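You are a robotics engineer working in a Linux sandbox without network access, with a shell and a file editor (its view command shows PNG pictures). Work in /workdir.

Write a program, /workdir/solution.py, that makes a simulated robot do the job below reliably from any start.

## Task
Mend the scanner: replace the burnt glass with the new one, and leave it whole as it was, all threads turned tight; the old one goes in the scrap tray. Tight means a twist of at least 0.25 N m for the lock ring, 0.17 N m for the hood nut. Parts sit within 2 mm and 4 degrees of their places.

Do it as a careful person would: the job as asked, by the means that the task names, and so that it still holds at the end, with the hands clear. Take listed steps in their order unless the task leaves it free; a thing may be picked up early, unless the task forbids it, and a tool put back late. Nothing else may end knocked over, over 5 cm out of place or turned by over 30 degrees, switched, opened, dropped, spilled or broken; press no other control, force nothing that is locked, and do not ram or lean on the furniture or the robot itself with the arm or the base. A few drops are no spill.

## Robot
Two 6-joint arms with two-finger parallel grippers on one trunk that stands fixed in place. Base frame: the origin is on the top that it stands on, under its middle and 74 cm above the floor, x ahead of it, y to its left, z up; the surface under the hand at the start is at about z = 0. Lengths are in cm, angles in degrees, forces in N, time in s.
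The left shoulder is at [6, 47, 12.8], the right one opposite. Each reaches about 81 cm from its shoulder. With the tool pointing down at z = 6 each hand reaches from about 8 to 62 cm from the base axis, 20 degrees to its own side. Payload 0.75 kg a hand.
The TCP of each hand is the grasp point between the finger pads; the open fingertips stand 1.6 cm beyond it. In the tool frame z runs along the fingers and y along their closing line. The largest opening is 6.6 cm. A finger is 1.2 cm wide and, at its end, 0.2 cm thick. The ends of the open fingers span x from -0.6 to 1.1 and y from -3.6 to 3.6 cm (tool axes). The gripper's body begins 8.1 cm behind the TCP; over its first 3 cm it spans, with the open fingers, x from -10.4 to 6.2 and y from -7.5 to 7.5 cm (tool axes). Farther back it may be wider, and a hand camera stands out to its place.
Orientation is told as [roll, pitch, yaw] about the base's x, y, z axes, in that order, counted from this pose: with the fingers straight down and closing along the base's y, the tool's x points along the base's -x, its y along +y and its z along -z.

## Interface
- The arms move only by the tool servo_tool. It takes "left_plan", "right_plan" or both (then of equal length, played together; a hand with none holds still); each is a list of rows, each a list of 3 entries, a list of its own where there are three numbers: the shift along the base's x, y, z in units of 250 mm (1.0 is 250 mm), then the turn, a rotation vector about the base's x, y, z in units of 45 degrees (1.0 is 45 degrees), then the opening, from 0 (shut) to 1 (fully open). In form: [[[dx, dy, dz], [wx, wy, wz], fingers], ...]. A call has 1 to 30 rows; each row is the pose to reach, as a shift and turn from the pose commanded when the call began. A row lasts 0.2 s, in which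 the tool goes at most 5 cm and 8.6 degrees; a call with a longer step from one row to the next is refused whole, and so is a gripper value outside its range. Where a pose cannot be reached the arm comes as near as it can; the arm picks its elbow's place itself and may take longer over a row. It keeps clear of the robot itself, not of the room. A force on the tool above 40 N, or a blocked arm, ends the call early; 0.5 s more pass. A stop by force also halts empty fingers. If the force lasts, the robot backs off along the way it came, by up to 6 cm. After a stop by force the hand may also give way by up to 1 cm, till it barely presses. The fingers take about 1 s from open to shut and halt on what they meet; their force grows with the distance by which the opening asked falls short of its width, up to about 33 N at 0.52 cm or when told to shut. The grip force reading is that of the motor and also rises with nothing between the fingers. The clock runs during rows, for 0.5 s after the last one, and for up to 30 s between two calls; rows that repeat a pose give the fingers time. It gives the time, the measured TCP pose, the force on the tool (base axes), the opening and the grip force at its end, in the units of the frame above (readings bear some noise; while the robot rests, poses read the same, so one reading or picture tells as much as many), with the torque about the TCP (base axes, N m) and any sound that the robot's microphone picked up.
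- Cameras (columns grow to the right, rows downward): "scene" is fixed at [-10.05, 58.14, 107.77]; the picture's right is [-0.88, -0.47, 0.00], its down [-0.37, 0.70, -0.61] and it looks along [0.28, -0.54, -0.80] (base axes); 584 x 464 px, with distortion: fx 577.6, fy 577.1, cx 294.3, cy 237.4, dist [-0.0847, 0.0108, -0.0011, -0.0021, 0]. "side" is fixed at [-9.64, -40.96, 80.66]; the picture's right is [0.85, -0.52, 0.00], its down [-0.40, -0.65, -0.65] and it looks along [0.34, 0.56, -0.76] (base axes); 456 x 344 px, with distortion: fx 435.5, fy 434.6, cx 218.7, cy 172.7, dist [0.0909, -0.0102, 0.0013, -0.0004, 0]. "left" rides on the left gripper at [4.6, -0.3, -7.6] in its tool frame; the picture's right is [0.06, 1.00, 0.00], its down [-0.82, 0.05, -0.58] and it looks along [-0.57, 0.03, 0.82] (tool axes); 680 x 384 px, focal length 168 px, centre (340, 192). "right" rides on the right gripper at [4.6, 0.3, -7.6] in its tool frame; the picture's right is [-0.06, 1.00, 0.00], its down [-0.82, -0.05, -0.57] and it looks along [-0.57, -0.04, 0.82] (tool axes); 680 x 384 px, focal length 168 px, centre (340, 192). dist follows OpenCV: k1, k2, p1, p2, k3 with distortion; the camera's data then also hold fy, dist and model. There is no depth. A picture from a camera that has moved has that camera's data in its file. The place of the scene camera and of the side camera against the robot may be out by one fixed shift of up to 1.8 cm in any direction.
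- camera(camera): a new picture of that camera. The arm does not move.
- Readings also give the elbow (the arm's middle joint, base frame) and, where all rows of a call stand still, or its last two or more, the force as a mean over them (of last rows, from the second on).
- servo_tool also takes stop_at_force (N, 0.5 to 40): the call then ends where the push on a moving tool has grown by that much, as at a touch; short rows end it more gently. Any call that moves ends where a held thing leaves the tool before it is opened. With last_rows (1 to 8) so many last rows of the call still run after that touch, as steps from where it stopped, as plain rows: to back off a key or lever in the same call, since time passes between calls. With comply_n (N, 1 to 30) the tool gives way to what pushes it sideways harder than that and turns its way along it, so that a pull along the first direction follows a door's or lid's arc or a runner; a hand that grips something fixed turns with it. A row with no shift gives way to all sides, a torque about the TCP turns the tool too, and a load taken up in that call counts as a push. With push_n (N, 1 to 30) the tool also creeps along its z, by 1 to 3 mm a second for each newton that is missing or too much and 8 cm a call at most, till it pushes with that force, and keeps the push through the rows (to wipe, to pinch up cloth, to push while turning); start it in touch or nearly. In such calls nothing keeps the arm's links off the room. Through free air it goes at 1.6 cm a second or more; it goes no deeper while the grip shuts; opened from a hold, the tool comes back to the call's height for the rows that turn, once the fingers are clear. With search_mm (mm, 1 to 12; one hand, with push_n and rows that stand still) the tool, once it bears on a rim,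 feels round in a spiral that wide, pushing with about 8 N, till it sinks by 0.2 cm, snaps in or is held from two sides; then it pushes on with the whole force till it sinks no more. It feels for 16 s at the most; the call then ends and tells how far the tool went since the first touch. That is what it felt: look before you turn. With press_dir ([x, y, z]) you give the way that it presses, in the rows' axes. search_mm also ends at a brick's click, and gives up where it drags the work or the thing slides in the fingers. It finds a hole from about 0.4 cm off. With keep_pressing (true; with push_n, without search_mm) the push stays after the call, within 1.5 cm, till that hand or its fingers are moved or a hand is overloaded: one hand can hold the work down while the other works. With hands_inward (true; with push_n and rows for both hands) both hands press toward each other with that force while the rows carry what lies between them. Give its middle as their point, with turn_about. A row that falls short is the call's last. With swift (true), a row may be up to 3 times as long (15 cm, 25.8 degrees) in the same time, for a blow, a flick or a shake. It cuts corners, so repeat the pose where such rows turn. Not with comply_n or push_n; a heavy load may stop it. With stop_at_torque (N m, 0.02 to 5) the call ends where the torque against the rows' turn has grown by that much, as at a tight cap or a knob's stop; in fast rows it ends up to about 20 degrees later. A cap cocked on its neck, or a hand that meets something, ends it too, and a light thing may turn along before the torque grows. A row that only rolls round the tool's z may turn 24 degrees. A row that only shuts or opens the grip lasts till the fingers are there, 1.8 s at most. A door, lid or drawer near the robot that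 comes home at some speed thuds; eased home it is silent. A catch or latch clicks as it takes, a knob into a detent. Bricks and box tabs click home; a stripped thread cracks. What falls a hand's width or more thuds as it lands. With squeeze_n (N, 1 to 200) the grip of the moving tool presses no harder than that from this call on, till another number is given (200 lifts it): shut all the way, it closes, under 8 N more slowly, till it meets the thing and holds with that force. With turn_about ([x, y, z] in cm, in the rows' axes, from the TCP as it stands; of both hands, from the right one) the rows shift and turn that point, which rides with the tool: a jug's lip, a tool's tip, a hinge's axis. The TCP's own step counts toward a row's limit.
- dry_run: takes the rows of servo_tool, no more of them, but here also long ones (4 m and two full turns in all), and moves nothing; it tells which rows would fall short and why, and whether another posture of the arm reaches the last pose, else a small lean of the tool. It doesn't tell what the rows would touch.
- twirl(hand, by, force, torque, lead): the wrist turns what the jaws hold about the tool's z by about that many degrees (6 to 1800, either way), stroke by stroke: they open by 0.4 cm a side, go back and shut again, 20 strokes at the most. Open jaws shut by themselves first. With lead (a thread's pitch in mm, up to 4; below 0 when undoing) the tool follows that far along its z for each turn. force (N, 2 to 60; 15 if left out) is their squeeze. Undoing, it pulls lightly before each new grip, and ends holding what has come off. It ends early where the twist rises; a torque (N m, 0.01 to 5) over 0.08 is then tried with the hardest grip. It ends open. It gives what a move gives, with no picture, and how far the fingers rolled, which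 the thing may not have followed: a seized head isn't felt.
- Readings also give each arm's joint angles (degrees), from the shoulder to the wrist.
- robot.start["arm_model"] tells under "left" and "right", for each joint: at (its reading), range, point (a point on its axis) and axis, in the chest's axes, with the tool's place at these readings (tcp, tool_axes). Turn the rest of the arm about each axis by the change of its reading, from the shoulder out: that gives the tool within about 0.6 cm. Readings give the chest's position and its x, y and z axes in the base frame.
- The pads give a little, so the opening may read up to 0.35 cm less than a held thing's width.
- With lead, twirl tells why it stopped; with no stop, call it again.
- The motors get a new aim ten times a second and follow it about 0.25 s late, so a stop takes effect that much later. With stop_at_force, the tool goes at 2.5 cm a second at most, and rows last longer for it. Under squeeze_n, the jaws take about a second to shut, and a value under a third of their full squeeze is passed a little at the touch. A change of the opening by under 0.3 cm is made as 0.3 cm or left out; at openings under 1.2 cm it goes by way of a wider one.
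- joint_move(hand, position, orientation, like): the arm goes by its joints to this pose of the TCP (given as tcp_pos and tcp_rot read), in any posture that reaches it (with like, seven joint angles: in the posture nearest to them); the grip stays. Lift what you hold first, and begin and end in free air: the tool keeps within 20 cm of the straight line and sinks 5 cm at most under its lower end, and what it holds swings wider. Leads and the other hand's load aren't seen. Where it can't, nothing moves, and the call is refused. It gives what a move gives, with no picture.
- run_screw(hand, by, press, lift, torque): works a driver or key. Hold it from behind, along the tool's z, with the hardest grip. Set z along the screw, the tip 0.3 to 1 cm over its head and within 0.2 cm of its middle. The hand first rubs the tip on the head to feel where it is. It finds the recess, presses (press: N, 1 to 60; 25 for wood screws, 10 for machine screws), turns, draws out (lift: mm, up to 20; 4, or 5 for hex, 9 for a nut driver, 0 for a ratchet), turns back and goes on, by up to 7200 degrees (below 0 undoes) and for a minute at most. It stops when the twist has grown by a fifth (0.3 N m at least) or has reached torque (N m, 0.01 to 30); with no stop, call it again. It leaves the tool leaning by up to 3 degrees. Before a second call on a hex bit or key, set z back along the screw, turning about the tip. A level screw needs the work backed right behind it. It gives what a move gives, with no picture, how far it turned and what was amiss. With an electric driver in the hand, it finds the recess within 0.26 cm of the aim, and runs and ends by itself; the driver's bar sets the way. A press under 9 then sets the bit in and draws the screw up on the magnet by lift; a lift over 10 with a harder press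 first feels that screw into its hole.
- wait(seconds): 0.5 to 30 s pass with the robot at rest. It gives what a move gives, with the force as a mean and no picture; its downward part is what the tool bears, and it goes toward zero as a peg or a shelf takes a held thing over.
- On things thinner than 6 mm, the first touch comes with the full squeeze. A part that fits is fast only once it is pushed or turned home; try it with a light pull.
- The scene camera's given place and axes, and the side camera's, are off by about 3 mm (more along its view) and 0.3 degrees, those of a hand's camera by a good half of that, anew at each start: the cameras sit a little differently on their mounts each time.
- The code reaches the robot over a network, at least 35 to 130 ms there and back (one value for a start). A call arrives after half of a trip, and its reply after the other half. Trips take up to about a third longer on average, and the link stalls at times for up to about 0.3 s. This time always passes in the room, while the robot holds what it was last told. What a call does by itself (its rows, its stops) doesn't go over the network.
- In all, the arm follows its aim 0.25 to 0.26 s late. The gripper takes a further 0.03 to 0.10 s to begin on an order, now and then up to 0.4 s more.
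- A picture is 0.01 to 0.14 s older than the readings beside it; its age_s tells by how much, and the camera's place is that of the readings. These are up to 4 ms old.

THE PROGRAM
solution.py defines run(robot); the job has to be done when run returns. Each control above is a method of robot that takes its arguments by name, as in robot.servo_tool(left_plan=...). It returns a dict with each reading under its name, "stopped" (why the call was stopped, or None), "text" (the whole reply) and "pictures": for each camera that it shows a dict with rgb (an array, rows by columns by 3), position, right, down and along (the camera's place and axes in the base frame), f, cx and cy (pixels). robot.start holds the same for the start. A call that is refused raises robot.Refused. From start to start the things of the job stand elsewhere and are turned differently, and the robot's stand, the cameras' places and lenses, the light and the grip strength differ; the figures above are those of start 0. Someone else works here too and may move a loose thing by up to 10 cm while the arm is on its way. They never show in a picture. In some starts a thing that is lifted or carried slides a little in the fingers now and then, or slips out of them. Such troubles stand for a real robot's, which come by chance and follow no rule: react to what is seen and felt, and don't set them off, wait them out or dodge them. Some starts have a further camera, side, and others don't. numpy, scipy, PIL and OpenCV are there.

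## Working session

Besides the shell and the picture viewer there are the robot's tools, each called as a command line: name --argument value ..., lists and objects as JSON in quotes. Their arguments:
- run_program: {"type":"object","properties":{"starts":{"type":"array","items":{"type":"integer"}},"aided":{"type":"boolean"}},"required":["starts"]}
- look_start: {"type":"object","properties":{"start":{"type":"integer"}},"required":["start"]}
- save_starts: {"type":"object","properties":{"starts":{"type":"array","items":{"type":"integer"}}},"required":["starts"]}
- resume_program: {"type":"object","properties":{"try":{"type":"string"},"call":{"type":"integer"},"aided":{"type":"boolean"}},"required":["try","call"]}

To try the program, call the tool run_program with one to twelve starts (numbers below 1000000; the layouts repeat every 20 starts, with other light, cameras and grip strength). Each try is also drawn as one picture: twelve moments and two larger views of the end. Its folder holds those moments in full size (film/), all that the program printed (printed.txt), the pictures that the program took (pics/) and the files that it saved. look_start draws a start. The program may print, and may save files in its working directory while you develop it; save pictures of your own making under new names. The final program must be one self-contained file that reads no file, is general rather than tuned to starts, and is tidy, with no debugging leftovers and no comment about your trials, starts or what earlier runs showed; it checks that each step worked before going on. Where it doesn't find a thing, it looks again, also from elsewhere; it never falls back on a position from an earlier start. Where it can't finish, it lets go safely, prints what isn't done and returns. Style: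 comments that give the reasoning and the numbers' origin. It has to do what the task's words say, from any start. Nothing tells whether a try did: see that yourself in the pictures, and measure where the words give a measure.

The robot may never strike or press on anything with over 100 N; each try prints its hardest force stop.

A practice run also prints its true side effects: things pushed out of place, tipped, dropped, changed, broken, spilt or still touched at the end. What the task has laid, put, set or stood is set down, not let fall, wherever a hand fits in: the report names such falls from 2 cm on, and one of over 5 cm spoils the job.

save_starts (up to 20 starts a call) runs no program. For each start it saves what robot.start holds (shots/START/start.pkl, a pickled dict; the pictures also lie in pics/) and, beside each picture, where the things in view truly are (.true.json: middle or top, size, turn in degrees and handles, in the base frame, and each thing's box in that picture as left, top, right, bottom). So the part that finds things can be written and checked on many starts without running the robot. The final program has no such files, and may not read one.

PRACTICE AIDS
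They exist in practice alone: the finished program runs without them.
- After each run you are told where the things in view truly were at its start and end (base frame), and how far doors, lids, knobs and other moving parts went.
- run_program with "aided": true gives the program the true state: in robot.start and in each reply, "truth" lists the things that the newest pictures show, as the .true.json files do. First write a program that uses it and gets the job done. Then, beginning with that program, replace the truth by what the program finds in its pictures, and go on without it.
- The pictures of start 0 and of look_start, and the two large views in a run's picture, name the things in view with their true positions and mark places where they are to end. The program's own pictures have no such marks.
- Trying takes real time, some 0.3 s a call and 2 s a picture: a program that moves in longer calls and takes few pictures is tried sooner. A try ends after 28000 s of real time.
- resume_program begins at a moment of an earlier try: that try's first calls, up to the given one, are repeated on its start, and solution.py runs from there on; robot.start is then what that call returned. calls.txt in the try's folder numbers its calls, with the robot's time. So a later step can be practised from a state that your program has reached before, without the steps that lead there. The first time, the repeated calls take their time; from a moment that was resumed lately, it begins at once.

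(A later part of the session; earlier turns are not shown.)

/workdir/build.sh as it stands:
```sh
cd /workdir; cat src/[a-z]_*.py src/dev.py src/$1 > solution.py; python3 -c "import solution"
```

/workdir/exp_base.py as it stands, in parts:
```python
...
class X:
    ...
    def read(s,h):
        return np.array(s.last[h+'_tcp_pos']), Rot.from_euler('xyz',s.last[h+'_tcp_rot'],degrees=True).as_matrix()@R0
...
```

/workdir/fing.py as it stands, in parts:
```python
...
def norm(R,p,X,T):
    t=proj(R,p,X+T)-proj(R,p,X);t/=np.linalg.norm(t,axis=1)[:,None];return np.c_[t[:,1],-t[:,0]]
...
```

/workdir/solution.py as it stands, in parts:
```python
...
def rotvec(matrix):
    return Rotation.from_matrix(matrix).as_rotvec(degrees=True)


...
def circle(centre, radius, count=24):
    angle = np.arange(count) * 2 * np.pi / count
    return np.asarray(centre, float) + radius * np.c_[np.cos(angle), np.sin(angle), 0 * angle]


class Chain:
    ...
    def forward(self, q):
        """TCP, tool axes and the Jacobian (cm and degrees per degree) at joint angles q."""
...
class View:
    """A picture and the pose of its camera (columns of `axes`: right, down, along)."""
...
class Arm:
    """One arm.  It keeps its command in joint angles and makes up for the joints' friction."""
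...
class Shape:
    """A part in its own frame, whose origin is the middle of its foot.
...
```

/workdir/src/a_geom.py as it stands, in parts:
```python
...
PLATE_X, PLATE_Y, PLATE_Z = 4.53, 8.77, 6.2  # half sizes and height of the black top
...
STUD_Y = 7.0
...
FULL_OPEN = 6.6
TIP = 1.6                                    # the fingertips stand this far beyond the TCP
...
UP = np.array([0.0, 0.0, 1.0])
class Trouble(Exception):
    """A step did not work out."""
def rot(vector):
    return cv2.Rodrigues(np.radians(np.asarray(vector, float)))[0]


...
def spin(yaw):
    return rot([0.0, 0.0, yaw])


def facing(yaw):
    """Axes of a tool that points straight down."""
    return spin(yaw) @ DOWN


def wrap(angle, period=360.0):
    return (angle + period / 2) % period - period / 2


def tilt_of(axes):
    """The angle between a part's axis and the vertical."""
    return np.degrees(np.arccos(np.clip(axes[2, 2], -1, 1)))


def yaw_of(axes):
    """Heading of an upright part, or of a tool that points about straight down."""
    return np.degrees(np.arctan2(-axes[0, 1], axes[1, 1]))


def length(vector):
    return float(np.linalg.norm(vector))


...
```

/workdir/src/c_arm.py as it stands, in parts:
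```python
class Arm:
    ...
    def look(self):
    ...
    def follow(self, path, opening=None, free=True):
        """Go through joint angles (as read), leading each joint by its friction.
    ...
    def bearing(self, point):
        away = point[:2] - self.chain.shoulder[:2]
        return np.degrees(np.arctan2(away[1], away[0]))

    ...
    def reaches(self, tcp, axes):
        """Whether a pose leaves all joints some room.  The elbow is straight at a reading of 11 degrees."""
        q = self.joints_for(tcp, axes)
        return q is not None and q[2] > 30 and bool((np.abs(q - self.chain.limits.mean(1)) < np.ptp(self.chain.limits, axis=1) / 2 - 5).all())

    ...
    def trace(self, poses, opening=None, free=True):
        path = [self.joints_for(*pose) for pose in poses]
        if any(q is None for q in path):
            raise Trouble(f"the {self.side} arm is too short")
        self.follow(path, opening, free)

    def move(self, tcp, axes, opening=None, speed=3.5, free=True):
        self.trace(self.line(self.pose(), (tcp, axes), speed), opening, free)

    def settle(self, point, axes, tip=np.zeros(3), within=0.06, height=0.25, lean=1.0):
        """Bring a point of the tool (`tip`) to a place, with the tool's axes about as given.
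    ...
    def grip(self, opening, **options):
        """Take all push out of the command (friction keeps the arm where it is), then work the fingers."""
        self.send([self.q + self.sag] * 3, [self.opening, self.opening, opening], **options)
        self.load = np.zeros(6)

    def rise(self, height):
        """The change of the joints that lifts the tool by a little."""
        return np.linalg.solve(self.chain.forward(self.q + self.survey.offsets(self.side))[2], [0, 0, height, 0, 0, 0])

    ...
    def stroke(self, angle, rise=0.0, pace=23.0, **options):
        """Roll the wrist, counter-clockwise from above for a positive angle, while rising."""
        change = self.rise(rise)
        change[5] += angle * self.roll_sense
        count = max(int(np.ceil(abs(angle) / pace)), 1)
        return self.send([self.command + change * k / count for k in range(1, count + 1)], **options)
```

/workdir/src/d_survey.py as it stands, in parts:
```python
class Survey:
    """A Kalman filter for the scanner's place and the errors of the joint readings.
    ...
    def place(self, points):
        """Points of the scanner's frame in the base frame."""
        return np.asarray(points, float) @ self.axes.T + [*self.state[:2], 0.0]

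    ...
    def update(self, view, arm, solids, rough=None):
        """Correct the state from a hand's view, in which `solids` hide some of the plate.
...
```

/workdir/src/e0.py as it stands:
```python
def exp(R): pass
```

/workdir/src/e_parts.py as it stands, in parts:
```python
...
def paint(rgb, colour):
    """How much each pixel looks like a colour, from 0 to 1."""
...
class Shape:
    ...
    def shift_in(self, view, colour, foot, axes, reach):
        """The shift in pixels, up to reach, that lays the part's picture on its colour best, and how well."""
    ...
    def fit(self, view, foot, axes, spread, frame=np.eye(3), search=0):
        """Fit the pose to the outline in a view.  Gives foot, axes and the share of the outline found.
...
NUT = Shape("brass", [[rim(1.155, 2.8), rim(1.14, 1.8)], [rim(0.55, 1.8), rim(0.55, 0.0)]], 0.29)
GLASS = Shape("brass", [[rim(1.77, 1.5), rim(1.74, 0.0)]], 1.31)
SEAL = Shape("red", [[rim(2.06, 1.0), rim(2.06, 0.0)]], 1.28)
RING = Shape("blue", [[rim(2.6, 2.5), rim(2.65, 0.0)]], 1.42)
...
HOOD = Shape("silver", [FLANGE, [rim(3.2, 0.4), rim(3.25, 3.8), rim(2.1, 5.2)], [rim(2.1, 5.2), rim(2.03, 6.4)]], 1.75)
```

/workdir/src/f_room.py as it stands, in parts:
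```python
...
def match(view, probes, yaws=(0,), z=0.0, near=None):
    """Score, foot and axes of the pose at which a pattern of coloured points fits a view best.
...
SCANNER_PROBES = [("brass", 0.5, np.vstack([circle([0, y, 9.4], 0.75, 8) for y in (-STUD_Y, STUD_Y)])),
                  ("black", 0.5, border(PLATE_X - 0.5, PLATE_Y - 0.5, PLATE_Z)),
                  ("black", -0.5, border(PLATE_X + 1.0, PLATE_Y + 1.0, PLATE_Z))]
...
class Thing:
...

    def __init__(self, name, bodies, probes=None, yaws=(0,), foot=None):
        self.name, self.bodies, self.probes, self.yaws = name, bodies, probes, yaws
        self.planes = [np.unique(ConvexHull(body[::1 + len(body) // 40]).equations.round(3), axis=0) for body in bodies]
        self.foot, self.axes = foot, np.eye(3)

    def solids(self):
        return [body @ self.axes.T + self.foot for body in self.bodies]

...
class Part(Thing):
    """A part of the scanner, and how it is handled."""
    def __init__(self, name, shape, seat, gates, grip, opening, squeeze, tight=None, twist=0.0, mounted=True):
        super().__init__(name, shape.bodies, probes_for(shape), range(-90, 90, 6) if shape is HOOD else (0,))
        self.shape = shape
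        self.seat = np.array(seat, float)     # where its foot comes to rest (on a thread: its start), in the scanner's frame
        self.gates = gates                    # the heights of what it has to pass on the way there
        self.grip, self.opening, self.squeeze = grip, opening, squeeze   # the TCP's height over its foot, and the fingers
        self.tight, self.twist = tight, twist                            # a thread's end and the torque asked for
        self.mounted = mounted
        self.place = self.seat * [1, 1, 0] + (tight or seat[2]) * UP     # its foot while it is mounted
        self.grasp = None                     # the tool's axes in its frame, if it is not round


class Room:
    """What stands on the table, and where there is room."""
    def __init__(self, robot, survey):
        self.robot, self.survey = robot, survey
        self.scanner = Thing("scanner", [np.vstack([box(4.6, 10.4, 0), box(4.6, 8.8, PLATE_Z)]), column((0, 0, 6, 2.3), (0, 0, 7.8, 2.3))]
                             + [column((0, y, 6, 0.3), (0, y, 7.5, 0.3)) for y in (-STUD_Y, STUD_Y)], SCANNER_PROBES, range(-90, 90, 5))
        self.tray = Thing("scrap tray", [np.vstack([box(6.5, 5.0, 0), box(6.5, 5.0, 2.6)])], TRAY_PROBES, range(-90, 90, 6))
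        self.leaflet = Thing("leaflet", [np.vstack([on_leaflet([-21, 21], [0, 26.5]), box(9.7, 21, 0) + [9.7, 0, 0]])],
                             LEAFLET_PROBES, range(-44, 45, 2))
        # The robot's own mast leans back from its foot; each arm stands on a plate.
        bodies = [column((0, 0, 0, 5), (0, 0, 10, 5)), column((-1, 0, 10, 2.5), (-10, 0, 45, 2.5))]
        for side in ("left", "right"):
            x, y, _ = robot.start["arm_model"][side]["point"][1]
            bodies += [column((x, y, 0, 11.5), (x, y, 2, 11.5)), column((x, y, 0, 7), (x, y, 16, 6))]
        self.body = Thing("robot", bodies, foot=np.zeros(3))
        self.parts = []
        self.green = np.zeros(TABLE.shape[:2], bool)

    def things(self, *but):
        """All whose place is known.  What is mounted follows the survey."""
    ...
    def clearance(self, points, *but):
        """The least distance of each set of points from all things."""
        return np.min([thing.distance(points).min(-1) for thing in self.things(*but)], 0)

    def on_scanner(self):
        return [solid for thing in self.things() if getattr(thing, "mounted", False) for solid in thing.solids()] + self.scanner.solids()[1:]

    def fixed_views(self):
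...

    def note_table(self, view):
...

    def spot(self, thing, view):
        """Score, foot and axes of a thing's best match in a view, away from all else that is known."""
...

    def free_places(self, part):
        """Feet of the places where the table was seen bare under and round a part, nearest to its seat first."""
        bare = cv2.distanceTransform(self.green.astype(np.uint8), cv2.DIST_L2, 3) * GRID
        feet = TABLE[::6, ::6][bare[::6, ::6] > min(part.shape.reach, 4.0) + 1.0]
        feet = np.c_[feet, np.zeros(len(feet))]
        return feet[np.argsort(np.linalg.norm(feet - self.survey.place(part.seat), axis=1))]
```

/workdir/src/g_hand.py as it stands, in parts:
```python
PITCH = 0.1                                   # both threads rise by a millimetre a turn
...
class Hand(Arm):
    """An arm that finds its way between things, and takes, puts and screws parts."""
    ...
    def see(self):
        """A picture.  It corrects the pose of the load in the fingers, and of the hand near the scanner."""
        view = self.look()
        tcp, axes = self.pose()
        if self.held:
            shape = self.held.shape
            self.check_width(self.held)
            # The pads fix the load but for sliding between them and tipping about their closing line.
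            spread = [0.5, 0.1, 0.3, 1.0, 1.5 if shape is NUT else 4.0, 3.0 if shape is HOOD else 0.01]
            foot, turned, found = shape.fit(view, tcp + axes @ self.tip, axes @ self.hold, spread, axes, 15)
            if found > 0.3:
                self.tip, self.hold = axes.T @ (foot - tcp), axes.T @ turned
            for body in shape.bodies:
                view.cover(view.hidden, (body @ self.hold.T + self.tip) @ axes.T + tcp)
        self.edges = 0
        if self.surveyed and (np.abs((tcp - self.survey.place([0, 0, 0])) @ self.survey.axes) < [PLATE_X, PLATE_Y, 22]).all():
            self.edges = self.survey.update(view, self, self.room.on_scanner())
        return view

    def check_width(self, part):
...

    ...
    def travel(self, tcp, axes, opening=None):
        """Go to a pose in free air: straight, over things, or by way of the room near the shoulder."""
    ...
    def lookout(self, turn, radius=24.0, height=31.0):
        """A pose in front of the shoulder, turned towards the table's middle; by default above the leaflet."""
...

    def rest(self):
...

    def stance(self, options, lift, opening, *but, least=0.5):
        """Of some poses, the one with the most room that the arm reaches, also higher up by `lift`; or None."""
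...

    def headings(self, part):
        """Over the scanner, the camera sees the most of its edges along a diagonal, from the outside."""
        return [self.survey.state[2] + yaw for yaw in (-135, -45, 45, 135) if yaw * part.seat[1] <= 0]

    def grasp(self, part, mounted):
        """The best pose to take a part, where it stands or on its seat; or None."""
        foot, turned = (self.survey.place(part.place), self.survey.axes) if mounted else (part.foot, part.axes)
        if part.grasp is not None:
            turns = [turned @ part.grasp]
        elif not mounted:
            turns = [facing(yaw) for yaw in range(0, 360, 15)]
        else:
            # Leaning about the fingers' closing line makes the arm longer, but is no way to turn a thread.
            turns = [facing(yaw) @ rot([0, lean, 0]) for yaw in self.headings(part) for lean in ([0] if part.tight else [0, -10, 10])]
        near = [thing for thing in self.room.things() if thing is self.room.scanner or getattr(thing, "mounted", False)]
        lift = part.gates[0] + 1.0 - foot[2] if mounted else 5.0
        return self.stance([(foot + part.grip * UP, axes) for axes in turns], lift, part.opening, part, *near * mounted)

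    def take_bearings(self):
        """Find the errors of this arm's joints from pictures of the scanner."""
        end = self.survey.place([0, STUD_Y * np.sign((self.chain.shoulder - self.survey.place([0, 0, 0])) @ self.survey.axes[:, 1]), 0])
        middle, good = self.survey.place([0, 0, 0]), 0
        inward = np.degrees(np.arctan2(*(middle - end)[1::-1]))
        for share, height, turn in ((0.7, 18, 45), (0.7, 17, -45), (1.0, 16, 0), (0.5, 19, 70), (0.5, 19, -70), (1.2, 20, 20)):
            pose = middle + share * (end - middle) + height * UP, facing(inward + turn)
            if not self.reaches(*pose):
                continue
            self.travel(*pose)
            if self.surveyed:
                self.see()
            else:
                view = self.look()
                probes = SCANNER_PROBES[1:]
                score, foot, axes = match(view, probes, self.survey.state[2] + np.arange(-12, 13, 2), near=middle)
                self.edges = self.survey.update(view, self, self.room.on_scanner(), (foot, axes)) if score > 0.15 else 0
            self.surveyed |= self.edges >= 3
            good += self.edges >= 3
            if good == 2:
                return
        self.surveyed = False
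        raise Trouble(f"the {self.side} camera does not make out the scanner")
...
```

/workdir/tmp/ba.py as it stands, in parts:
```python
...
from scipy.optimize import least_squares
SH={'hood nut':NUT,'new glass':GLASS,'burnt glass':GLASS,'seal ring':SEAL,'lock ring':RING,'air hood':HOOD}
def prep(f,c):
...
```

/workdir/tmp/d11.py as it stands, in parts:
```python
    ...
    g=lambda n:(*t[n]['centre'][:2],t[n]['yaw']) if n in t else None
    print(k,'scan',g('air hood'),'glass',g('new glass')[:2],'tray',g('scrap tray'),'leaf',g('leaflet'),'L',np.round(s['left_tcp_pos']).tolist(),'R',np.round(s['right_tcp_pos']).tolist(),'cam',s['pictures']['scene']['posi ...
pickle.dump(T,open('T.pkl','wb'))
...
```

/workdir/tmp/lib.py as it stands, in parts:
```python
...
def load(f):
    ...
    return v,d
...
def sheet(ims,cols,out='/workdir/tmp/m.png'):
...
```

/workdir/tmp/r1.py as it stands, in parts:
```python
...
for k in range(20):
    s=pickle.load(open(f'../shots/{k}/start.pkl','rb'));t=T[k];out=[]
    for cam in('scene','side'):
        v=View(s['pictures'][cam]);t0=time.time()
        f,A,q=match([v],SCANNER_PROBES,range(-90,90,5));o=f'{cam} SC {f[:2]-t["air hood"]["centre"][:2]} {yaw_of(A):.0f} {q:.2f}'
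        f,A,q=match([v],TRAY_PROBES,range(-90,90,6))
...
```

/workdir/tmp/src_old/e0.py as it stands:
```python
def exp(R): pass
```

```bash
cd /workdir; python3 - <<'E'
s=open('src/g_hand.py').read()
s=s[:s.index("    def headings(self")]
s+='''    def headings(self, part):
        """Over the scanner, the camera sees the most of its edges along a diagonal, from the outside."""
        return [self.survey.state[2] + yaw for yaw in (-135, -45, 45, 135) if yaw * part.seat[1] <= 0]

    def take_bearings(self):
        """Find the errors of this arm's joints from two good pictures of the scanner."""
        middle, good = self.survey.place([0, 0, 0]), 0
        end = min(self.survey.place([[0, -STUD_Y, 0], [0, STUD_Y, 0]]), key=lambda end: length(end - self.chain.shoulder))
        inward = np.degrees(np.arctan2(*(middle - end)[1::-1]))
        for share, height, turn in ((0.7, 18, 45), (0.7, 17, -45), (1.0, 17, 0), (0.5, 19, 70), (0.5, 19, -70), (1.1, 20, 20)):
            pose = middle + share * (end - middle) + height * UP, facing(inward + turn)
            if not self.reaches(*pose):
                continue
            self.travel(*pose)
            if self.surveyed:
                self.see()
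            else:
                view = self.look()
                score, foot, axes = match(view, SCANNER_PROBES[1:], self.survey.state[2] + np.arange(-12, 13, 2), near=middle)
                self.edges = self.survey.update(view, self, self.room.on_scanner(), (foot, axes)) if score > 0.15 else 0
            self.surveyed |= self.edges >= 3
            good += self.edges >= 3
            if good == 2:
                return
        self.surveyed = False
        raise Trouble(f"the {self.side} camera does not make out the scanner")

    # Taking

    def grasp(self, part, foot, turned):
        """The best pose to take a part that stands at a pose, or None."""
        if not self.room.over_scanner(foot):
            turns, lift, near = [facing(yaw) for yaw in range(0, 360, 15)], 6.0, [part]
        else:
            # Leaning about the fingers' closing line makes the arm longer, but is no way to turn a thread.
            leans = [0] if part.tight else [0, -10, 10]
            turns = [facing(yaw) @ rot([0, lean, 0]) for yaw in self.headings(part) for lean in leans]
            lift, near = max(part.gates[0] + 1.0 - foot[2], 2.8), [part, *self.room.assembly()]
        if part.grasp is not None:
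            turns = [turned @ part.grasp]
        return self.stance([(foot + part.grip * UP, axes) for axes in turns], lift, part.opening, *near)

    def behold(self, part, view, spread, search):
        """Correct a loose part's pose from a view."""
        tilt = 0.5 if part.foot[2] < 1 else 2.0
        foot, turned, found = part.shape.fit(view, part.foot, part.axes, [spread, spread, 0.2, tilt, tilt, 4.0 * (part.shape is HOOD) + 0.01], search=search)
        if found < 0.45:
            part.lost = True
            raise Trouble(f"the {part.name} is not where it was")
        part.foot, part.axes = foot, turned

    def approach(self, part):
        """Bring the open fingers round a part."""
        self.room.things()
        pose = self.grasp(part, part.foot, part.axes)
        if pose is None:
            raise Trouble(f"the {self.side} hand cannot get at the {part.name}")
        clear = part.shape.height + TIP       # the TCP's height over its foot with the fingertips level with its top
        self.travel(part.foot + (clear + (1.5 if self.room.over_scanner(part.foot) else 4.0)) * UP, pose[1], part.opening)
        view, axes = self.see(), pose[1]
        if part.mounted:
            self.room.things()
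            shown = part.shape.shift_in(view, paint(view.rgb, part.shape.colour), part.foot, part.axes, 8)[1]
            if shown < 0.25:
                raise Trouble(f"the {part.name} does not show on the scanner")
        else:
            self.behold(part, view, 2.0, 45)
            axes = axes if part.grasp is None else spin(yaw_of(part.axes)) @ part.grasp
            self.move(part.foot + (clear + 0.8) * UP, axes, speed=1.5)
            self.settle(part.foot + (clear + 0.8) * UP, axes, within=0.15)
            self.behold(part, self.see(), 0.5, 12)
        self.move(part.foot + part.grip * UP, axes, speed=1.0)
        self.settle(part.foot + part.grip * UP, axes, height=0.15)

    def pick(self, part):
        """Take a part, undoing its thread if it is on one, and lift it clear."""
        self.approach(part)
        if part.tight and self.room.on_seat(part):
            self.unscrew(part)
        else:
            self.grip(0.0, squeeze_n=part.squeeze)
        self.check_width(part)
        tcp, axes = self.pose()
        if part.shape is HOOD and part.mounted:
            part.grasp = part.axes.T @ axes   # it has to go back the way it came
        self.held, self.tip, self.hold = part, axes.T @ (part.foot - tcp) * [1, 0, 1], axes.T @ part.axes
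        lift = max(part.gates[0] + 1.0 - part.foot[2], 1.5) if self.room.over_scanner(part.foot) else 2.5
        part.mounted, part.foot = False, None
        self.move(tcp + lift * UP, axes, speed=0.8, free=False)
        self.see()

    # Putting

    def upright(self, yaw):
        """The tool axes at a heading that hold the load upright."""
        axes = facing(yaw)
        up = axes @ self.hold[:, 2]
        turn = np.cross(up, UP)
        return rot(turn / (length(turn) + 1e-9) * np.degrees(np.arctan2(length(turn), up[2]))) @ axes

    def carry(self, foot, turns, lift, *but, least=0.5):
        """The best of some tool axes, and the TCP, to hold the load with its foot at a place; or None."""
        return self.stance([(foot - axes @ self.tip, axes) for axes in turns], lift, self.held.opening, *but, least=least)

    def lower(self, foot, axes):
        """Lower the load in small steps, until its foot is at a place or it rests on something (then True)."""
        aim = np.r_[foot[:2], self.foot()[2]]
        while (before := self.foot()[2]) > foot[2] + 0.15:
            aim[2] -= 0.3
            self.trace([(aim - axes @ self.tip, axes)], free=False)
            now = self.foot()
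            # The arm is a spring of some 25 N a centimetre, so this is a push of about 10 N.
            if now[2] - aim[2] > 0.38 and before - now[2] < 0.13:
                return True
            aim[:2] += np.clip(0.5 * (foot - now)[:2], -0.1, 0.1)
        return False

    def let_go(self):
        """Open, rise clear of the part, and look at it."""
        part, (tcp, axes) = self.held, self.pose()
        part.foot, part.axes, self.held = self.foot(), spin(yaw_of(axes @ self.hold)), None
        self.withdraw(part)
        self.behold(part, self.see(), 0.4, 12)

    def withdraw(self, part):
        self.grip(part.opening)
        tcp, axes = self.pose()
        self.move(tcp + (part.shape.height + TIP - part.grip + 1.2) * UP, axes, speed=1.0)

    def set_down(self, foot, axes):
        self.move(foot + 0.9 * UP - axes @ self.tip, axes, speed=1.5)
        if not self.lower(foot - 1.2 * UP, axes):
            raise Trouble(f"nothing bears the {self.held.name}")
        self.let_go()

    def park(self, partner=None):
        """Set the load down on the nearest free spot of the table, if need be one that the other hand reaches."""
        part, turns = self.held, [self.upright(yaw) for yaw in range(0, 360, 15)]
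        feet = self.room.free_places(part)
        for hand in (self, partner or self):
            away = np.linalg.norm((feet - hand.chain.shoulder)[:, :2], axis=1)
            feet = feet[(away > 20) & (away < 57)]
        gaps = self.room.clearance(feet[:, None] + UP) - part.shape.radius
        for least in (3.5, 2.5, 1.5):
            for foot in feet[gaps > least]:
                pose = self.carry(foot, turns, 4.0, least=least)
                if pose and (partner is None or partner.grasp(part, foot, np.eye(3))):
                    self.travel(pose[0] + 3.0 * UP, pose[1])
                    self.see()
                    return self.set_down(foot, self.upright(yaw_of(pose[1])))
        raise Trouble(f"there is no room for the {part.name}")

    def discard(self):
        """Lay the load on the middle of the tray's floor, 0.4 above the table."""
        tray, turns = self.room.tray, [self.upright(yaw) for yaw in range(0, 360, 15)]
        for _ in range(4):
            pose = self.carry(tray.foot + 0.4 * UP, turns, 7.0, tray)
            if pose is None:
                raise Trouble(f"the {self.side} hand cannot get at the tray")
            self.travel(pose[0] + 7.0 * UP, pose[1])
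            score, foot, axes = self.room.spot(tray, self.see())
            tray.lost = score < 0.35
            if tray.lost:
                break
            moved, tray.foot, tray.axes = length(foot - tray.foot), foot, axes
            if moved < 1.2:
                return self.set_down(foot + 0.4 * UP, self.upright(yaw_of(pose[1])))
        raise Trouble("the tray is not where it was")

    def crooked(self):
        """Whether the load would wobble as the wrist rolls."""
        return length(self.tip[:2]) > 0.2 or tilt_of(-self.hold) > 3.5

    def insert(self):
        """Put the load on its seat, and keep hold of it."""
        part = self.held

        def axes_at(yaw):
            if part.shape is HOOD:
                return self.survey.axes @ self.hold.T
            return facing(yaw) if part.tight else self.upright(yaw)

        def over(height):
            return self.survey.place([*part.seat[:2], height])

        lift = part.gates[0] + 1.2 - part.seat[2]
        pose = self.carry(over(part.seat[2]), [axes_at(yaw) for yaw in self.headings(part)], lift, *self.room.assembly())
        if pose is None:
            raise Trouble(f"the {self.side} hand cannot bring the {part.name} to its seat")
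        yaw = yaw_of(pose[1])
        self.travel(pose[0] + lift * UP, pose[1])
        self.see()
        if part.tight and self.crooked():
            raise Trouble(f"the {part.name} sits askew in the fingers")
        self.move(over(part.gates[0] + 0.45) - axes_at(yaw) @ self.tip, axes_at(yaw), speed=0.8)
        for gate in part.gates:
            if self.lower(over(gate + 0.45), axes_at(yaw)):
                break
            self.see()
            self.settle(over(gate + 0.45), axes_at(yaw), self.tip, height=0.2)
        else:
            self.lower(over(part.seat[2] - 0.8), axes_at(yaw))
        self.see()
        for radius in (0.3, 0.45, 0.6):
            if self.foot()[2] < part.seat[2] + 0.2:
                return
            # It stands on a rim: rub it round in a circle, of which friction swallows some 0.2 cm.
            middle, axes = over(self.foot()[2] - 0.35), axes_at(yaw)
            self.trace([(middle + min(1, k / 3, (16 - k) / 3) * spin(35 * k) @ [radius, 0, 0] - axes @ self.tip, axes)
                        for k in range(1, 17)], free=False)
            self.lower(over(part.seat[2] - 0.8), axes)
        if self.foot()[2] > part.seat[2] + 0.25:
            raise Trouble(f"the {part.name} does not go onto its seat")

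    # Threads

    def regrip(self, part, roll):
        """Let go of a part on its thread, roll back, and take it again with the wrist on its axis."""
        if self.opening != part.opening:
            self.grip(part.opening)
        self.stroke(roll - self.roll)
        self.settle(self.survey.place(part.place) + part.grip * UP, facing(yaw_of(self.pose()[1])), within=0.08, height=0.2)
        self.grip(0.0, squeeze_n=part.squeeze)
        self.check_width(part)

    def turn(self, part, angle, **options):
        """Turn a part along its thread.  Tells whether a stop ended that."""
        roll = self.roll
        stopped = self.stroke(angle, PITCH * angle / 360, **options)
        part.place[2] = np.clip(part.place[2] + PITCH * (self.roll - roll) / 360, part.tight, part.seat[2])
        return stopped

    def comes_off(self):
        """Try the part with a light pull, of about 10 N."""
        height = self.pose()[0][2]
        self.follow([self.q + self.rise(0.4)], free=False)
        return self.pose()[0][2] > height + 0.17

    def unscrew(self, part):
        """Undo a part stroke by stroke, and end holding it."""
        for _ in range(14):                   # twice what the longer thread takes
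            self.regrip(part, -self.ROLL)
            self.turn(part, 2 * self.ROLL)
            if self.comes_off():
                part.foot = self.pose()[0] - part.grip * UP
                return
        raise Trouble(f"the {part.name} does not come off")

    def start_thread(self):
        """Turn the load, which is pressed on its seat, until the thread holds it."""
        part = self.held
        part.place[2] = part.seat[2]
        self.turn(part, -self.ROLL - self.roll, pace=15.0)
        if self.comes_off():
            raise Trouble(f"the thread of the {part.name} does not take")
        part.mounted, self.held = True, None

    def twist(self, part):
        """The torque about a part's axis, in N m."""
        return self.torque[2] + np.cross(self.pose()[0] - self.survey.place(part.place), self.force)[2] / 100

    def tighten(self, part):
        """Run a part down its thread and turn it tight."""
        goal = 1.4 * part.twist + 0.1         # the wrist's own friction adds up to 0.1 N m to the reading
        snug = False
        for _ in range(14):
            self.regrip(part, self.ROLL)
            if not snug:
                snug = self.turn(part, -2 * self.ROLL + 30, pace=12.0, stop_at_torque=0.1)
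            while snug and self.twist(part) < goal and self.roll > -self.ROLL - 5:
                self.turn(part, -4.0 if self.twist(part) > 0.15 else -12.0)
            if self.twist(part) >= goal:
                return self.withdraw(part)
        raise Trouble(f"the {part.name} does not get tight")
'''
s=s.replace("if self.surveyed and (np.abs((tcp - self.survey.place([0, 0, 0])) @ self.survey.axes) < [PLATE_X, PLATE_Y, 22]).all():","if self.surveyed and self.room.over_scanner(tcp):")
open('src/g_hand.py','w').write(s)
s=open('src/a_geom.py').read()
s="from itertools import product\n\n"+s
open('src/a_geom.py','w').write(s)
s=open('src/f_room.py').read()
s=s.replace('''    def on_scanner(self):
        return [solid for thing in self.things() if getattr(thing, "mounted", False) for solid in thing.solids()] + self.scanner.solids()[1:]
''','''    def assembly(self):
        return [self.scanner] + [part for part in self.parts if part.mounted]

    def on_scanner(self):
        """All solids that stand on the scanner's top."""
        return [solid for thing in self.things() if self.over_scanner(thing.foot) for solid in thing.solids() if solid[:, 2].min() > 1]

    def over_scanner(self, point):
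        return bool((np.abs((point - self.survey.place([0, 0, 0])) @ self.survey.axes)[:2] < [PLATE_X, PLATE_Y]).all())

    def on_seat(self, part):
        return length((part.foot - self.survey.place(part.seat))[:2]) < 0.4
''')
s=s.replace("self.foot, self.axes = foot, np.eye(3)\n","self.foot, self.axes, self.lost = foot, np.eye(3), foot is None\n")
s=s.replace("self.mounted = mounted\n","self.mounted, self.lost = mounted, not mounted\n")
open('src/f_room.py','w').write(s)
E
cat > src/h_job.py <<'E'


class Job:
    """The steps of the leaflet, each tried again when it does not work out."""

    TRIES = 5

    def __init__(self, robot):
        self.robot, self.survey = robot, Survey()
        self.room = Room(robot, self.survey)
        self.hands = [Hand(robot, side, self.room) for side in ("left", "right")]
        # Heights are the scanner's own.  Each grip keeps the fingertips just above what
        # the part sits in, and each opening leaves 0.7 cm or more on either side.
        self.nuts = [Part("hood nut", NUT, (0, y, 7.2), [7.5], 3.3, 3.8, 200, tight=6.6, twist=0.17) for y in (STUD_Y, -STUD_Y)]
        self.hood = Part("hood", HOOD, (0, 0, 6.2), [9.6, 7.5], 6.9, 6.0, 200)
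        self.ring = Part("lock ring", RING, (0, 0, 7.35), [9.3, 7.8], 2.8, FULL_OPEN, 200, tight=7.1, twist=0.25)
        self.seal = Part("seal ring", SEAL, (0, 0, 8.3), [8.8], 1.85, 5.6, 10)
        self.burnt = Part("burnt glass", GLASS, (0, 0, 7.3), [7.8], 2.3, 5.2, 15)
        self.new = Part("new glass", GLASS, (0, 0, 7.3), [7.8], 2.3, 5.2, 15, mounted=False)
        self.room.parts = [*self.nuts, self.hood, self.ring, self.seal, self.burnt, self.new]

    # Looking about

    def views(self, near=None):
        """Pictures from ever more places: above the last known one, the fixed cameras, then all round."""
        if near is not None:
            hand = min(self.hands, key=lambda hand: length(hand.chain.shoulder - near))
            pose = np.r_[near[:2] + 0.15 * (hand.chain.shoulder - near)[:2], 18.0], facing(hand.bearing(near))
            if hand.stance([pose], 0.0, FULL_OPEN, least=2.0):
                self.use(hand).travel(*pose)
                yield hand.see()
        for hand in self.hands:
            hand.rest()
        yield from self.room.fixed_views()
        for turn, radius, height in ((50, 24, 31), (90, 24, 31), (10, 24, 31), (60, 38, 22), (30, 30, 20), (90, 30, 20)):
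            for hand in self.hands:
                pose = hand.lookout(turn, radius, height)
                if height > 30 or not self.room.leaflet.lost and hand.stance([pose], 0.0, FULL_OPEN, least=3.0):
                    self.use(hand).travel(*pose)
                    yield hand.see()

    def find(self, *things):
        """Look for those of some things that are lost, until each has matched well."""
        best = {thing: (0.0,) for thing in things if thing.lost}
        if not best:
            return
        for view in self.views(next(iter(best)).foot):
            self.room.note_table(view)
            for thing in [thing for thing in best if thing.lost]:
                found = self.room.spot(thing, view)
                best[thing] = max(best[thing], found, key=lambda found: found[0])
                if found[0] > thing.sure:
                    self.room.accept(thing, *found[1:])
            if not any(thing.lost for thing in best):
                return
        for thing in [thing for thing in best if thing.lost]:
            if best[thing][0] < 0.7 * thing.sure:
                raise Trouble(f"the {thing.name} is nowhere to be seen")
            self.room.accept(thing, *best[thing][1:])

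    def prepare(self):
        room = self.room
        for hand in self.hands:
            hand.look()
            if hand.pose()[0][2] < 30:        # back from the leaflet, and above it
                here = hand.pose()[0]
                hand.move(*hand.lookout(abs(hand.bearing(here)), min(length((here - hand.chain.shoulder)[:2]), 32.0)))
        self.find(room.scanner, room.leaflet, room.tray, self.new)
        for hand in self.hands:
            hand.rest()
        for view in room.fixed_views():
            room.note_table(view)

    # Handling

    def use(self, hand):
        """Clear the way for a hand."""
        for other in self.hands:
            if other is not hand:
                other.rest()
        return hand

    def hand_for(self, part, *poses):
        """The nearer hand that can hold a part at all of some poses, or None."""
        for hand in sorted(self.hands, key=lambda hand: length(hand.chain.shoulder - poses[-1][0]) - (hand.side == "left")):
            if all(hand.grasp(part, *pose) for pose in poses):
                return hand
        return None

    def ready(self, hand, part):
        if hand is None:
            raise Trouble(f"neither hand can get at the {part.name}")
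        if not self.use(hand).surveyed:
            hand.take_bearings()
        return hand

    def fetch(self, part, *goal):
        """Take a part with a hand that also reaches a goal, passing it on by the table where need be."""
        self.find(part)
        self.room.things()
        hand = self.hand_for(part, (part.foot, part.axes), *goal)
        if hand is None and goal:
            hand, first = self.hand_for(part, *goal), self.ready(self.hand_for(part, (part.foot, part.axes)), part)
            if hand is not None:
                first.pick(part)
                first.park(hand)
        self.ready(hand, part).pick(part)
        return hand

    def take_off(self, part):
        self.find(part)
        if part.mounted or self.room.over_scanner(part.foot):
            self.fetch(part).park()

    def discard(self, part):
        tray = self.room.tray
        self.find(tray, part)
        self.room.things()
        if not self.room.in_tray(part):
            tray_floor, self.room.tray = (tray.foot + 0.4 * UP, np.eye(3)), tray
            self.fetch(part, tray_floor).discard()
        if not self.room.in_tray(part):
            raise Trouble(f"the {part.name} is not in the tray")

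    def put_on(self, part):
        seat = self.survey.place(part.seat), self.survey.axes
        if part.mounted:
            hand = self.ready(self.hand_for(part, seat), part)
            hand.approach(part)
        else:
            hand = self.fetch(part, seat)
            hand.insert()
            if part.tight:
                hand.start_thread()
        if part.tight:
            return hand.tighten(part)
        hand.let_go()
        off = (part.foot - self.survey.place(part.seat)) / [0.17, 0.17, 0.3]
        if length(off[:2]) > 1 or abs(off[2]) > 1 or tilt_of(part.axes) > 4:
            raise Trouble(f"the {part.name} does not sit right")
        part.mounted = True

    def recover(self):
        """Get both hands empty and clear, setting down what they hold."""
        for hand in self.hands:
            hand.recover()

    def attempt(self, step, *parts):
        for left in reversed(range(self.TRIES)):
            try:
                return step(*parts)
            except (Trouble, self.robot.Refused) as trouble:
                print(f"{trouble}{'; trying again' * bool(left)}")
                self.recover()
        raise Trouble("gave up")

    def steps(self):
        outer = [*self.nuts, self.hood, self.ring, self.seal]
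        return ([("find the scanner, the tray and the new glass", self.prepare)]
                + [(f"take off the {part.name}", self.take_off, part) for part in outer]
                + [("put the burnt glass in the tray", self.discard, self.burnt)]
                + [(f"put on the {part.name}", self.put_on, part) for part in [self.new, *outer[::-1]]])


def mend(robot):
    job = Job(robot)
    steps = job.steps()
    try:
        while steps:
            job.attempt(*steps[0][1:])
            steps.pop(0)
        for hand in job.hands:
            hand.rest()
    except (Trouble, robot.Refused) as trouble:
        print(f"Stopped ({trouble}).  Not done: " + "; ".join(step[0] for step in steps))
E
python3 - <<'E'
s=open('/workdir/src/f_room.py').read()
s=s.replace("def __init__(self, name, bodies, probes=None, yaws=(0,), foot=None):\n        self.name, self.bodies, self.probes, self.yaws = name, bodies, probes, yaws\n",
"def __init__(self, name, bodies, probes=None, yaws=(0,), sure=0.75, foot=None):\n        self.name, self.bodies = name, bodies\n        self.probes, self.yaws, self.sure = probes, yaws, sure   # how to look for it, and the score of a good match\n")
s=s.replace("range(-90, 90, 6) if shape is HOOD else (0,))","range(-90, 90, 6) if shape is HOOD else (0,), 0.55)")
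s=s.replace('''    def free_places(self''','''    def accept(self, thing, foot, axes):
        if thing is self.scanner:
            self.survey.state[:3] = *foot[:2], yaw_of(axes)
        elif thing.foot is not None:          # all things look the same half a turn on
            axes = spin(yaw_of(thing.axes) + wrap(yaw_of(axes) - yaw_of(thing.axes), 180))
        thing.foot, thing.axes, thing.lost = foot, axes, False

    def in_tray(self, part):
        return bool((np.abs((part.foot - self.tray.foot) @ self.tray.axes) < [5.2, 3.7, 1.2]).all())

    def free_places(self''')
open('/workdir/src/f_room.py','w').write(s)
s=open('/workdir/src/g_hand.py').read()
s+='''
    # After a mishap

    def recover(self):
        """Get empty and clear, setting down what is still held."""
        part, (tcp, axes) = self.held, self.pose()
        if part and abs(self.width - 2 * part.shape.radius) < 0.5:
            if self.room.over_scanner(tcp) or self.foot()[2] < 2:
                height = part.gates[0] + 1.0 if self.room.over_scanner(tcp) else 3.0
                self.move(tcp + max(height - self.foot()[2], 0) * UP, axes, speed=0.8, free=False)
            self.see()
            return self.park()
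        if part:
            part.foot, part.lost, self.held = self.foot() * [1, 1, 0], True, None
        if self.opening < 1:
            self.grip(min(self.width + 1.5, FULL_OPEN))
        if tcp[2] < 16:
            self.move(tcp + min(4.0, 16 - tcp[2]) * UP, axes, speed=1.0)
'''
s=s.replace('''            turns, lift, near = [facing(yaw) for yaw in range(0, 360, 15)], 6.0, [part]
''','''            turns, lift = [facing(yaw) for yaw in range(0, 360, 15)], 6.0
            near = [part] + [self.room.tray] * self.room.in_tray(foot)
''')
open('/workdir/src/g_hand.py','w').write(s)
s=open('/workdir/src/f_room.py').read()
s=s.replace("def in_tray(self, part):\n        return bool((np.abs((part.foot - self","def in_tray(self, foot):\n        return bool((np.abs((foot - self")
open('/workdir/src/f_room.py','w').write(s)
s=open('/workdir/src/h_job.py').read()
s=s.replace("in_tray(part)","in_tray(part.foot)").replace('''            tray_floor, self.room.tray = (tray.foot + 0.4 * UP, np.eye(3)), tray
            self.fetch(part, tray_floor).discard()''','''            self.fetch(part, (tray.foot + 0.4 * UP, np.eye(3))).discard()''')
open('/workdir/src/h_job.py','w').write(s)
E
```

```text
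(no output)
```

```bash
cd /workdir; ./build.sh e0.py; cd tmp; cat > mock.py <<'E'
from lib import *
import solution as S,time,traceback
T=pickle.load(open('T.pkl','rb'))
class Rob:
    class Refused(Exception): pass
    def __init__(s,k): s.start=pickle.load(open(f'../shots/{k}/start.pkl','rb'));s.rows=0;s.calls=0;s.trace=[];s.notes=[]
    def camera(s,camera): return s.start
    def dry_run(s,**k): return {'text':''}
def send(a,commands,openings=None,**o):
    R=a.robot;R.calls+=1+len(commands)//31;R.rows+=len(commands);p0,A0,_=a.chain.forward(a.command)
    for c in commands:
        p,A,_=a.chain.forward(c);w=rotvec(A@A0.T)
        if length(p-p0)>4.9 or (length(w)>8.5 and length(np.cross(w,A[:,2]))>.2) or length(w)>23.9: R.notes.append(f'step {length(p-p0):.1f} {length(w):.1f}')
        if (c<a.chain.limits[:,0]).any() or (c>a.chain.limits[:,1]).any(): R.notes.append(f'limit {c}')
        p0,A0=p,A;R.trace.append((a.side,p))
        a.load=np.clip(a.load+c-a.command,-a.FRICTION,a.FRICTION);a.command=np.array(c)
    a.q=a.command-a.sag-a.load
    if openings: a.opening=openings[-1]
    a.width=a.opening
S.Arm.send=send
H=S.Hand
H.see=lambda a:setattr(a,'edges',4) or View(a.robot.start['pictures']['scene'])
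H.behold=H.check_width=lambda *a:None
S.Shape.shift_in=lambda *a:(0,1)
def lower(a,foot,axes):
    z=max(foot[2],a.held.seat[2] if a.room.over_scanner(foot) else .4*a.room.in_tray(foot*[1,1,0]));a.move(np.r_[foot[:2],z]-axes@a.tip,axes);return z>foot[2]
H.lower=lower
def uns(a,p): p.place[2]=p.seat[2];a.regrip(p,-160);a.turn(p,320);p.foot=a.pose()[0]-p.grip*UP
H.unscrew=uns
def tig(a,p): p.place[2]=p.tight;a.regrip(p,160);a.turn(p,-200);a.withdraw(p)
H.tighten=tig;H.comes_off=lambda a:False
tb=H.take_bearings
def tb2(a): a.surveyed=True;tb(a)
H.take_bearings=tb2
S.Arm.look=lambda a:None
lg=H.let_go
def lg2(a):
    p=a.held;lg(a);a.robot.notes.append(f'{a.side[0]}:{p.name.split()[0]}({p.foot[0]:.0f},{p.foot[1]:.0f})' if p.foot[2]<2 else f'{a.side[0]}:{p.name.split()[0]}');a.robot.put.append([s for s in p.solids()])
H.let_go=lg2
ims=[]
for k in map(int,sys.argv[1:]) if sys.argv[1:] else range(20):
    R=Rob(k);R.put=[];t=T[k];t0=time.time();J=S.Job(R);room=J.room
    if 'scrap tray' not in t: t['scrap tray']={13:dict(centre=[42,-13.5,0],yaw=0),16:dict(centre=[16.7,-12,0],yaw=-90)}[k]
    def spot(th,v):
        n={'scanner':'air hood'}.get(th.name,th.name);c=np.array([*t[n]['centre'][:2],0.]);A=spin(t[n]['yaw']+(0 if 'tray' in n else 90))
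        return 1,c+A@[-9.65*(n=='leaflet'),0,0],A if n!='new glass' else np.eye(3)
    room.spot=spot
    try:
        for s in J.steps(): s[1](*s[2:])
        for h in J.hands: h.rest()
    except Exception as e: R.notes.append('FAIL '+s[0]+' '+repr(e));traceback.print_exc(limit=-3)
    print(k,R.calls,R.rows,round(time.time()-t0),*R.notes)
    im=np.full((440,360,3),255,np.uint8);px=lambda p:np.round((np.array(p)[...,:2]*[1,-1]+[15,55])*4).astype(np.int32)
    for th in (room.leaflet,room.tray,room.scanner,room.body):
        for s in th.solids(): cv2.polylines(im,[cv2.convexHull(px(s))],True,(0,0,0))
    for so in R.put:
        for s in so: cv2.polylines(im,[cv2.convexHull(px(s))],True,(0,0,255))
    cv2.circle(im,tuple(px(t['new glass']['centre']).tolist()),7,(0,180,200),2)
    for side,c in(('left',(255,150,0)),('right',(0,200,0))): cv2.polylines(im,[px([p for s,p in R.trace if s==side])],False,c)
    cv2.putText(im,str(k),(5,20),0,.7,(0,0,0));ims.append(im)
sheet(ims,5)
E
python3 mock.py 0 2 14 2>&1 | cut -c1-600
```

```text
0 169 1437 4 l:hood(24,21) r:hood(36,-7) l:hood(12,11) l:lock(37,15) l:seal(30,25) r:burnt(24,-16) l:new l:seal l:hood
2 172 1560 4 l:hood(6,20) r:hood(3,-16) l:hood(-1,16) l:lock(25,25) l:seal(18,31) r:burnt(14,-21) l:new l:seal l:hood
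14 168 1472 3 l:hood(33,17) r:hood(35,-16) l:hood(22,1) l:lock(43,17) l:seal(24,16) r:burnt(47,-32) l:new l:seal l:hood
```

```bash
cd /workdir/tmp; python3 mock.py 2>&1 | cut -c1-400
```

```text
Traceback (most recent call last):
  File "/workdir/solution.py", line 1076, in pick
    self.approach(part)
    ~~~~~~~~~~~~~^^^^^^
  File "/workdir/solution.py", line 1058, in approach
    self.travel(part.foot + (clear + (1.5 if self.room.over_scanner(part.foot) else 4.0)) * UP, pose[1], part.opening)
    ~~~~~~~~~~~^^^^^^^^^^^^^^^^^^^^^^^^^^^^^^^^^^^^^^^^^^^^^^^^^^^^^^^^^^^^^^^^^^^^^^^^^^^^^^^^^^^^^^^^^^^^^^^^^^^^^^^
  File "/workdir/solution.py", line 969, in travel
    raise Trouble(f"the {self.side} hand finds no free way")
solution.Trouble: the left hand finds no free way
Traceback (most recent call last):
  File "/workdir/solution.py", line 1385, in ready
    hand.take_bearings()
    ~~~~~~~~~~~~~~~~~~^^
  File "/workdir/tmp/mock.py", line 33, in tb2
    def tb2(a): a.surveyed=True;tb(a)
                                ~~^^^
  File "/workdir/solution.py", line 1024, in take_bearings
    raise Trouble(f"the {self.side} camera does not make out the scanner")
solution.Trouble: the right camera does not make out the scanner
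Traceback (most recent call last):
  File "/workdir/solution.py", line 1397, in fetch
    first.park(hand)
    ~~~~~~~~~~^^^^^^
  File "/workdir/solution.py", line 1147, in park
    self.travel(pose[0] + 3.0 * UP, pose[1])
    ~~~~~~~~~~~^^^^^^^^^^^^^^^^^^^^^^^^^^^^^
  File "/workdir/solution.py", line 969, in travel
    raise Trouble(f"the {self.side} hand finds no free way")
solution.Trouble: the left hand finds no free way
Traceback (most recent call last):
  File "/workdir/solution.py", line 1404, in take_off
    self.fetch(part).park()
    ~~~~~~~~~~~~~~~~~~~~~^^
  File "/workdir/solution.py", line 1147, in park
    self.travel(pose[0] + 3.0 * UP, pose[1])
    ~~~~~~~~~~~^^^^^^^^^^^^^^^^^^^^^^^^^^^^^
  File "/workdir/solution.py", line 969, in travel
    raise Trouble(f"the {self.side} hand finds no free way")
solution.Trouble: the left hand finds no free way
Traceback (most recent call last):
  File "/workdir/solution.py", line 1076, in pick
    self.approach(part)
    ~~~~~~~~~~~~~^^^^^^
  File "/workdir/solution.py", line 1058, in approach
    self.travel(part.foot + (clear + (1.5 if self.room.over_scanner(part.foot) else 4.0)) * UP, pose[1], part.opening)
    ~~~~~~~~~~~^^^^^^^^^^^^^^^^^^^^^^^^^^^^^^^^^^^^^^^^^^^^^^^^^^^^^^^^^^^^^^^^^^^^^^^^^^^^^^^^^^^^^^^^^^^^^^^^^^^^^^^
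  File "/workdir/solution.py", line 969, in travel
    raise Trouble(f"the {self.side} hand finds no free way")
solution.Trouble: the left hand finds no free way
0 169 1437 4 l:hood(24,21) r:hood(36,-7) l:hood(12,11) l:lock(37,15) l:seal(30,25) r:burnt(24,-16) l:new l:seal l:hood
1 167 1427 4 l:hood(27,11) r:hood(19,-22) r:hood(7,-15) r:lock(27,-25) r:seal(13,-27) r:burnt(37,-36) l:new r:seal r:hood
2 172 1560 4 l:hood(6,20) r:hood(3,-16) l:hood(-1,16) l:lock(25,25) l:seal(18,31) r:burnt(14,-21) l:new l:seal l:hood
3 31 290 1 l:hood(27,26) l:hood(24,-7) FAIL take off the hood Trouble('the left hand finds no free way')
4 168 1506 4 l:hood(24,17) r:hood(24,-16) l:hood(12,-4) l:lock(13,12) l:seal(18,22) r:burnt(45,-25) l:new l:seal l:hood
5 172 1602 4 l:hood(21,15) r:hood(15,-16) l:hood(-0,14) l:lock(15,22) l:seal(22,26) r:burnt(35,-25) l:new l:seal l:hood
6 77 730 2 l:hood(30,26) l:hood(23,-5) l:hood(17,10) l:lock(21,28) l:seal(33,32) l:burnt(15,-7) FAIL put the burnt glass in the tray Trouble('the right camera does not make out the scanner')
7 169 1474 4 l:hood(30,21) r:hood(18,-5) l:hood(12,5) l:lock(17,17) l:seal(24,25) r:burnt(30,-17) l:new l:seal l:hood
8 172 1621 5 l:hood(12,16) r:hood(19,-16) l:hood(3,16) l:lock(16,23) l:seal(25,23) r:burnt(20,-31) l:new l:seal l:hood
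9 172 1547 5 l:hood(15,22) r:hood(14,-12) l:hood(-0,14) l:lock(27,-5) l:seal(27,19) r:burnt(26,-21) l:new l:seal l:hood
10 175 1543 5 l:hood(15,26) l:hood(17,-7) l:hood(22,30) l:lock(-6,16) l:seal(2,28) l:burnt(24,-2) r:burnt(29,-18) l:new l:seal l:hood
11 65 583 3 l:hood(3,20) l:hood(17,-7) l:hood(-5,16) l:lock(24,28) l:seal(2,27) FAIL put the burnt glass in the tray Trouble('the left hand finds no free way')
12 173 1379 5 l:hood(15,26) l:hood(17,-7) l:hood(2,17) l:lock(25,-2) l:seal(26,25) l:burnt(28,5) r:burnt(31,-22) l:new l:seal l:hood
13 169 1453 4 l:hood(24,21) r:hood(24,-12) l:hood(12,11) l:lock(13,-8) l:seal(16,25) r:burnt(42,-13) l:new l:seal l:hood
14 168 1472 3 l:hood(33,17) r:hood(35,-16) l:hood(22,1) l:lock(43,17) l:seal(24,16) r:burnt(47,-32) l:new l:seal l:hood
15 39 424 1 l:hood(24,17) r:hood(15,-15) FAIL take off the hood Trouble('the left hand finds no free way')
16 170 1470 5 l:hood(19,26) l:hood(30,-2) l:hood(6,23) l:lock(21,34) l:seal(-6,14) r:burnt(17,-12) l:new l:seal l:hood
17 30 278 1 l:hood(24,26) l:hood(24,-7) FAIL take off the hood Trouble('the left hand finds no free way')
18 167 1412 3 l:hood(27,17) r:hood(30,-16) l:hood(17,1) l:lock(19,17) l:seal(10,14) r:burnt(29,-34) l:new l:seal l:hood
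19 173 1540 4 l:hood(18,22) r:hood(5,-16) l:hood(0,16) l:lock(11,28) l:seal(24,25) r:burnt(14,-21) l:new l:seal l:hood
```

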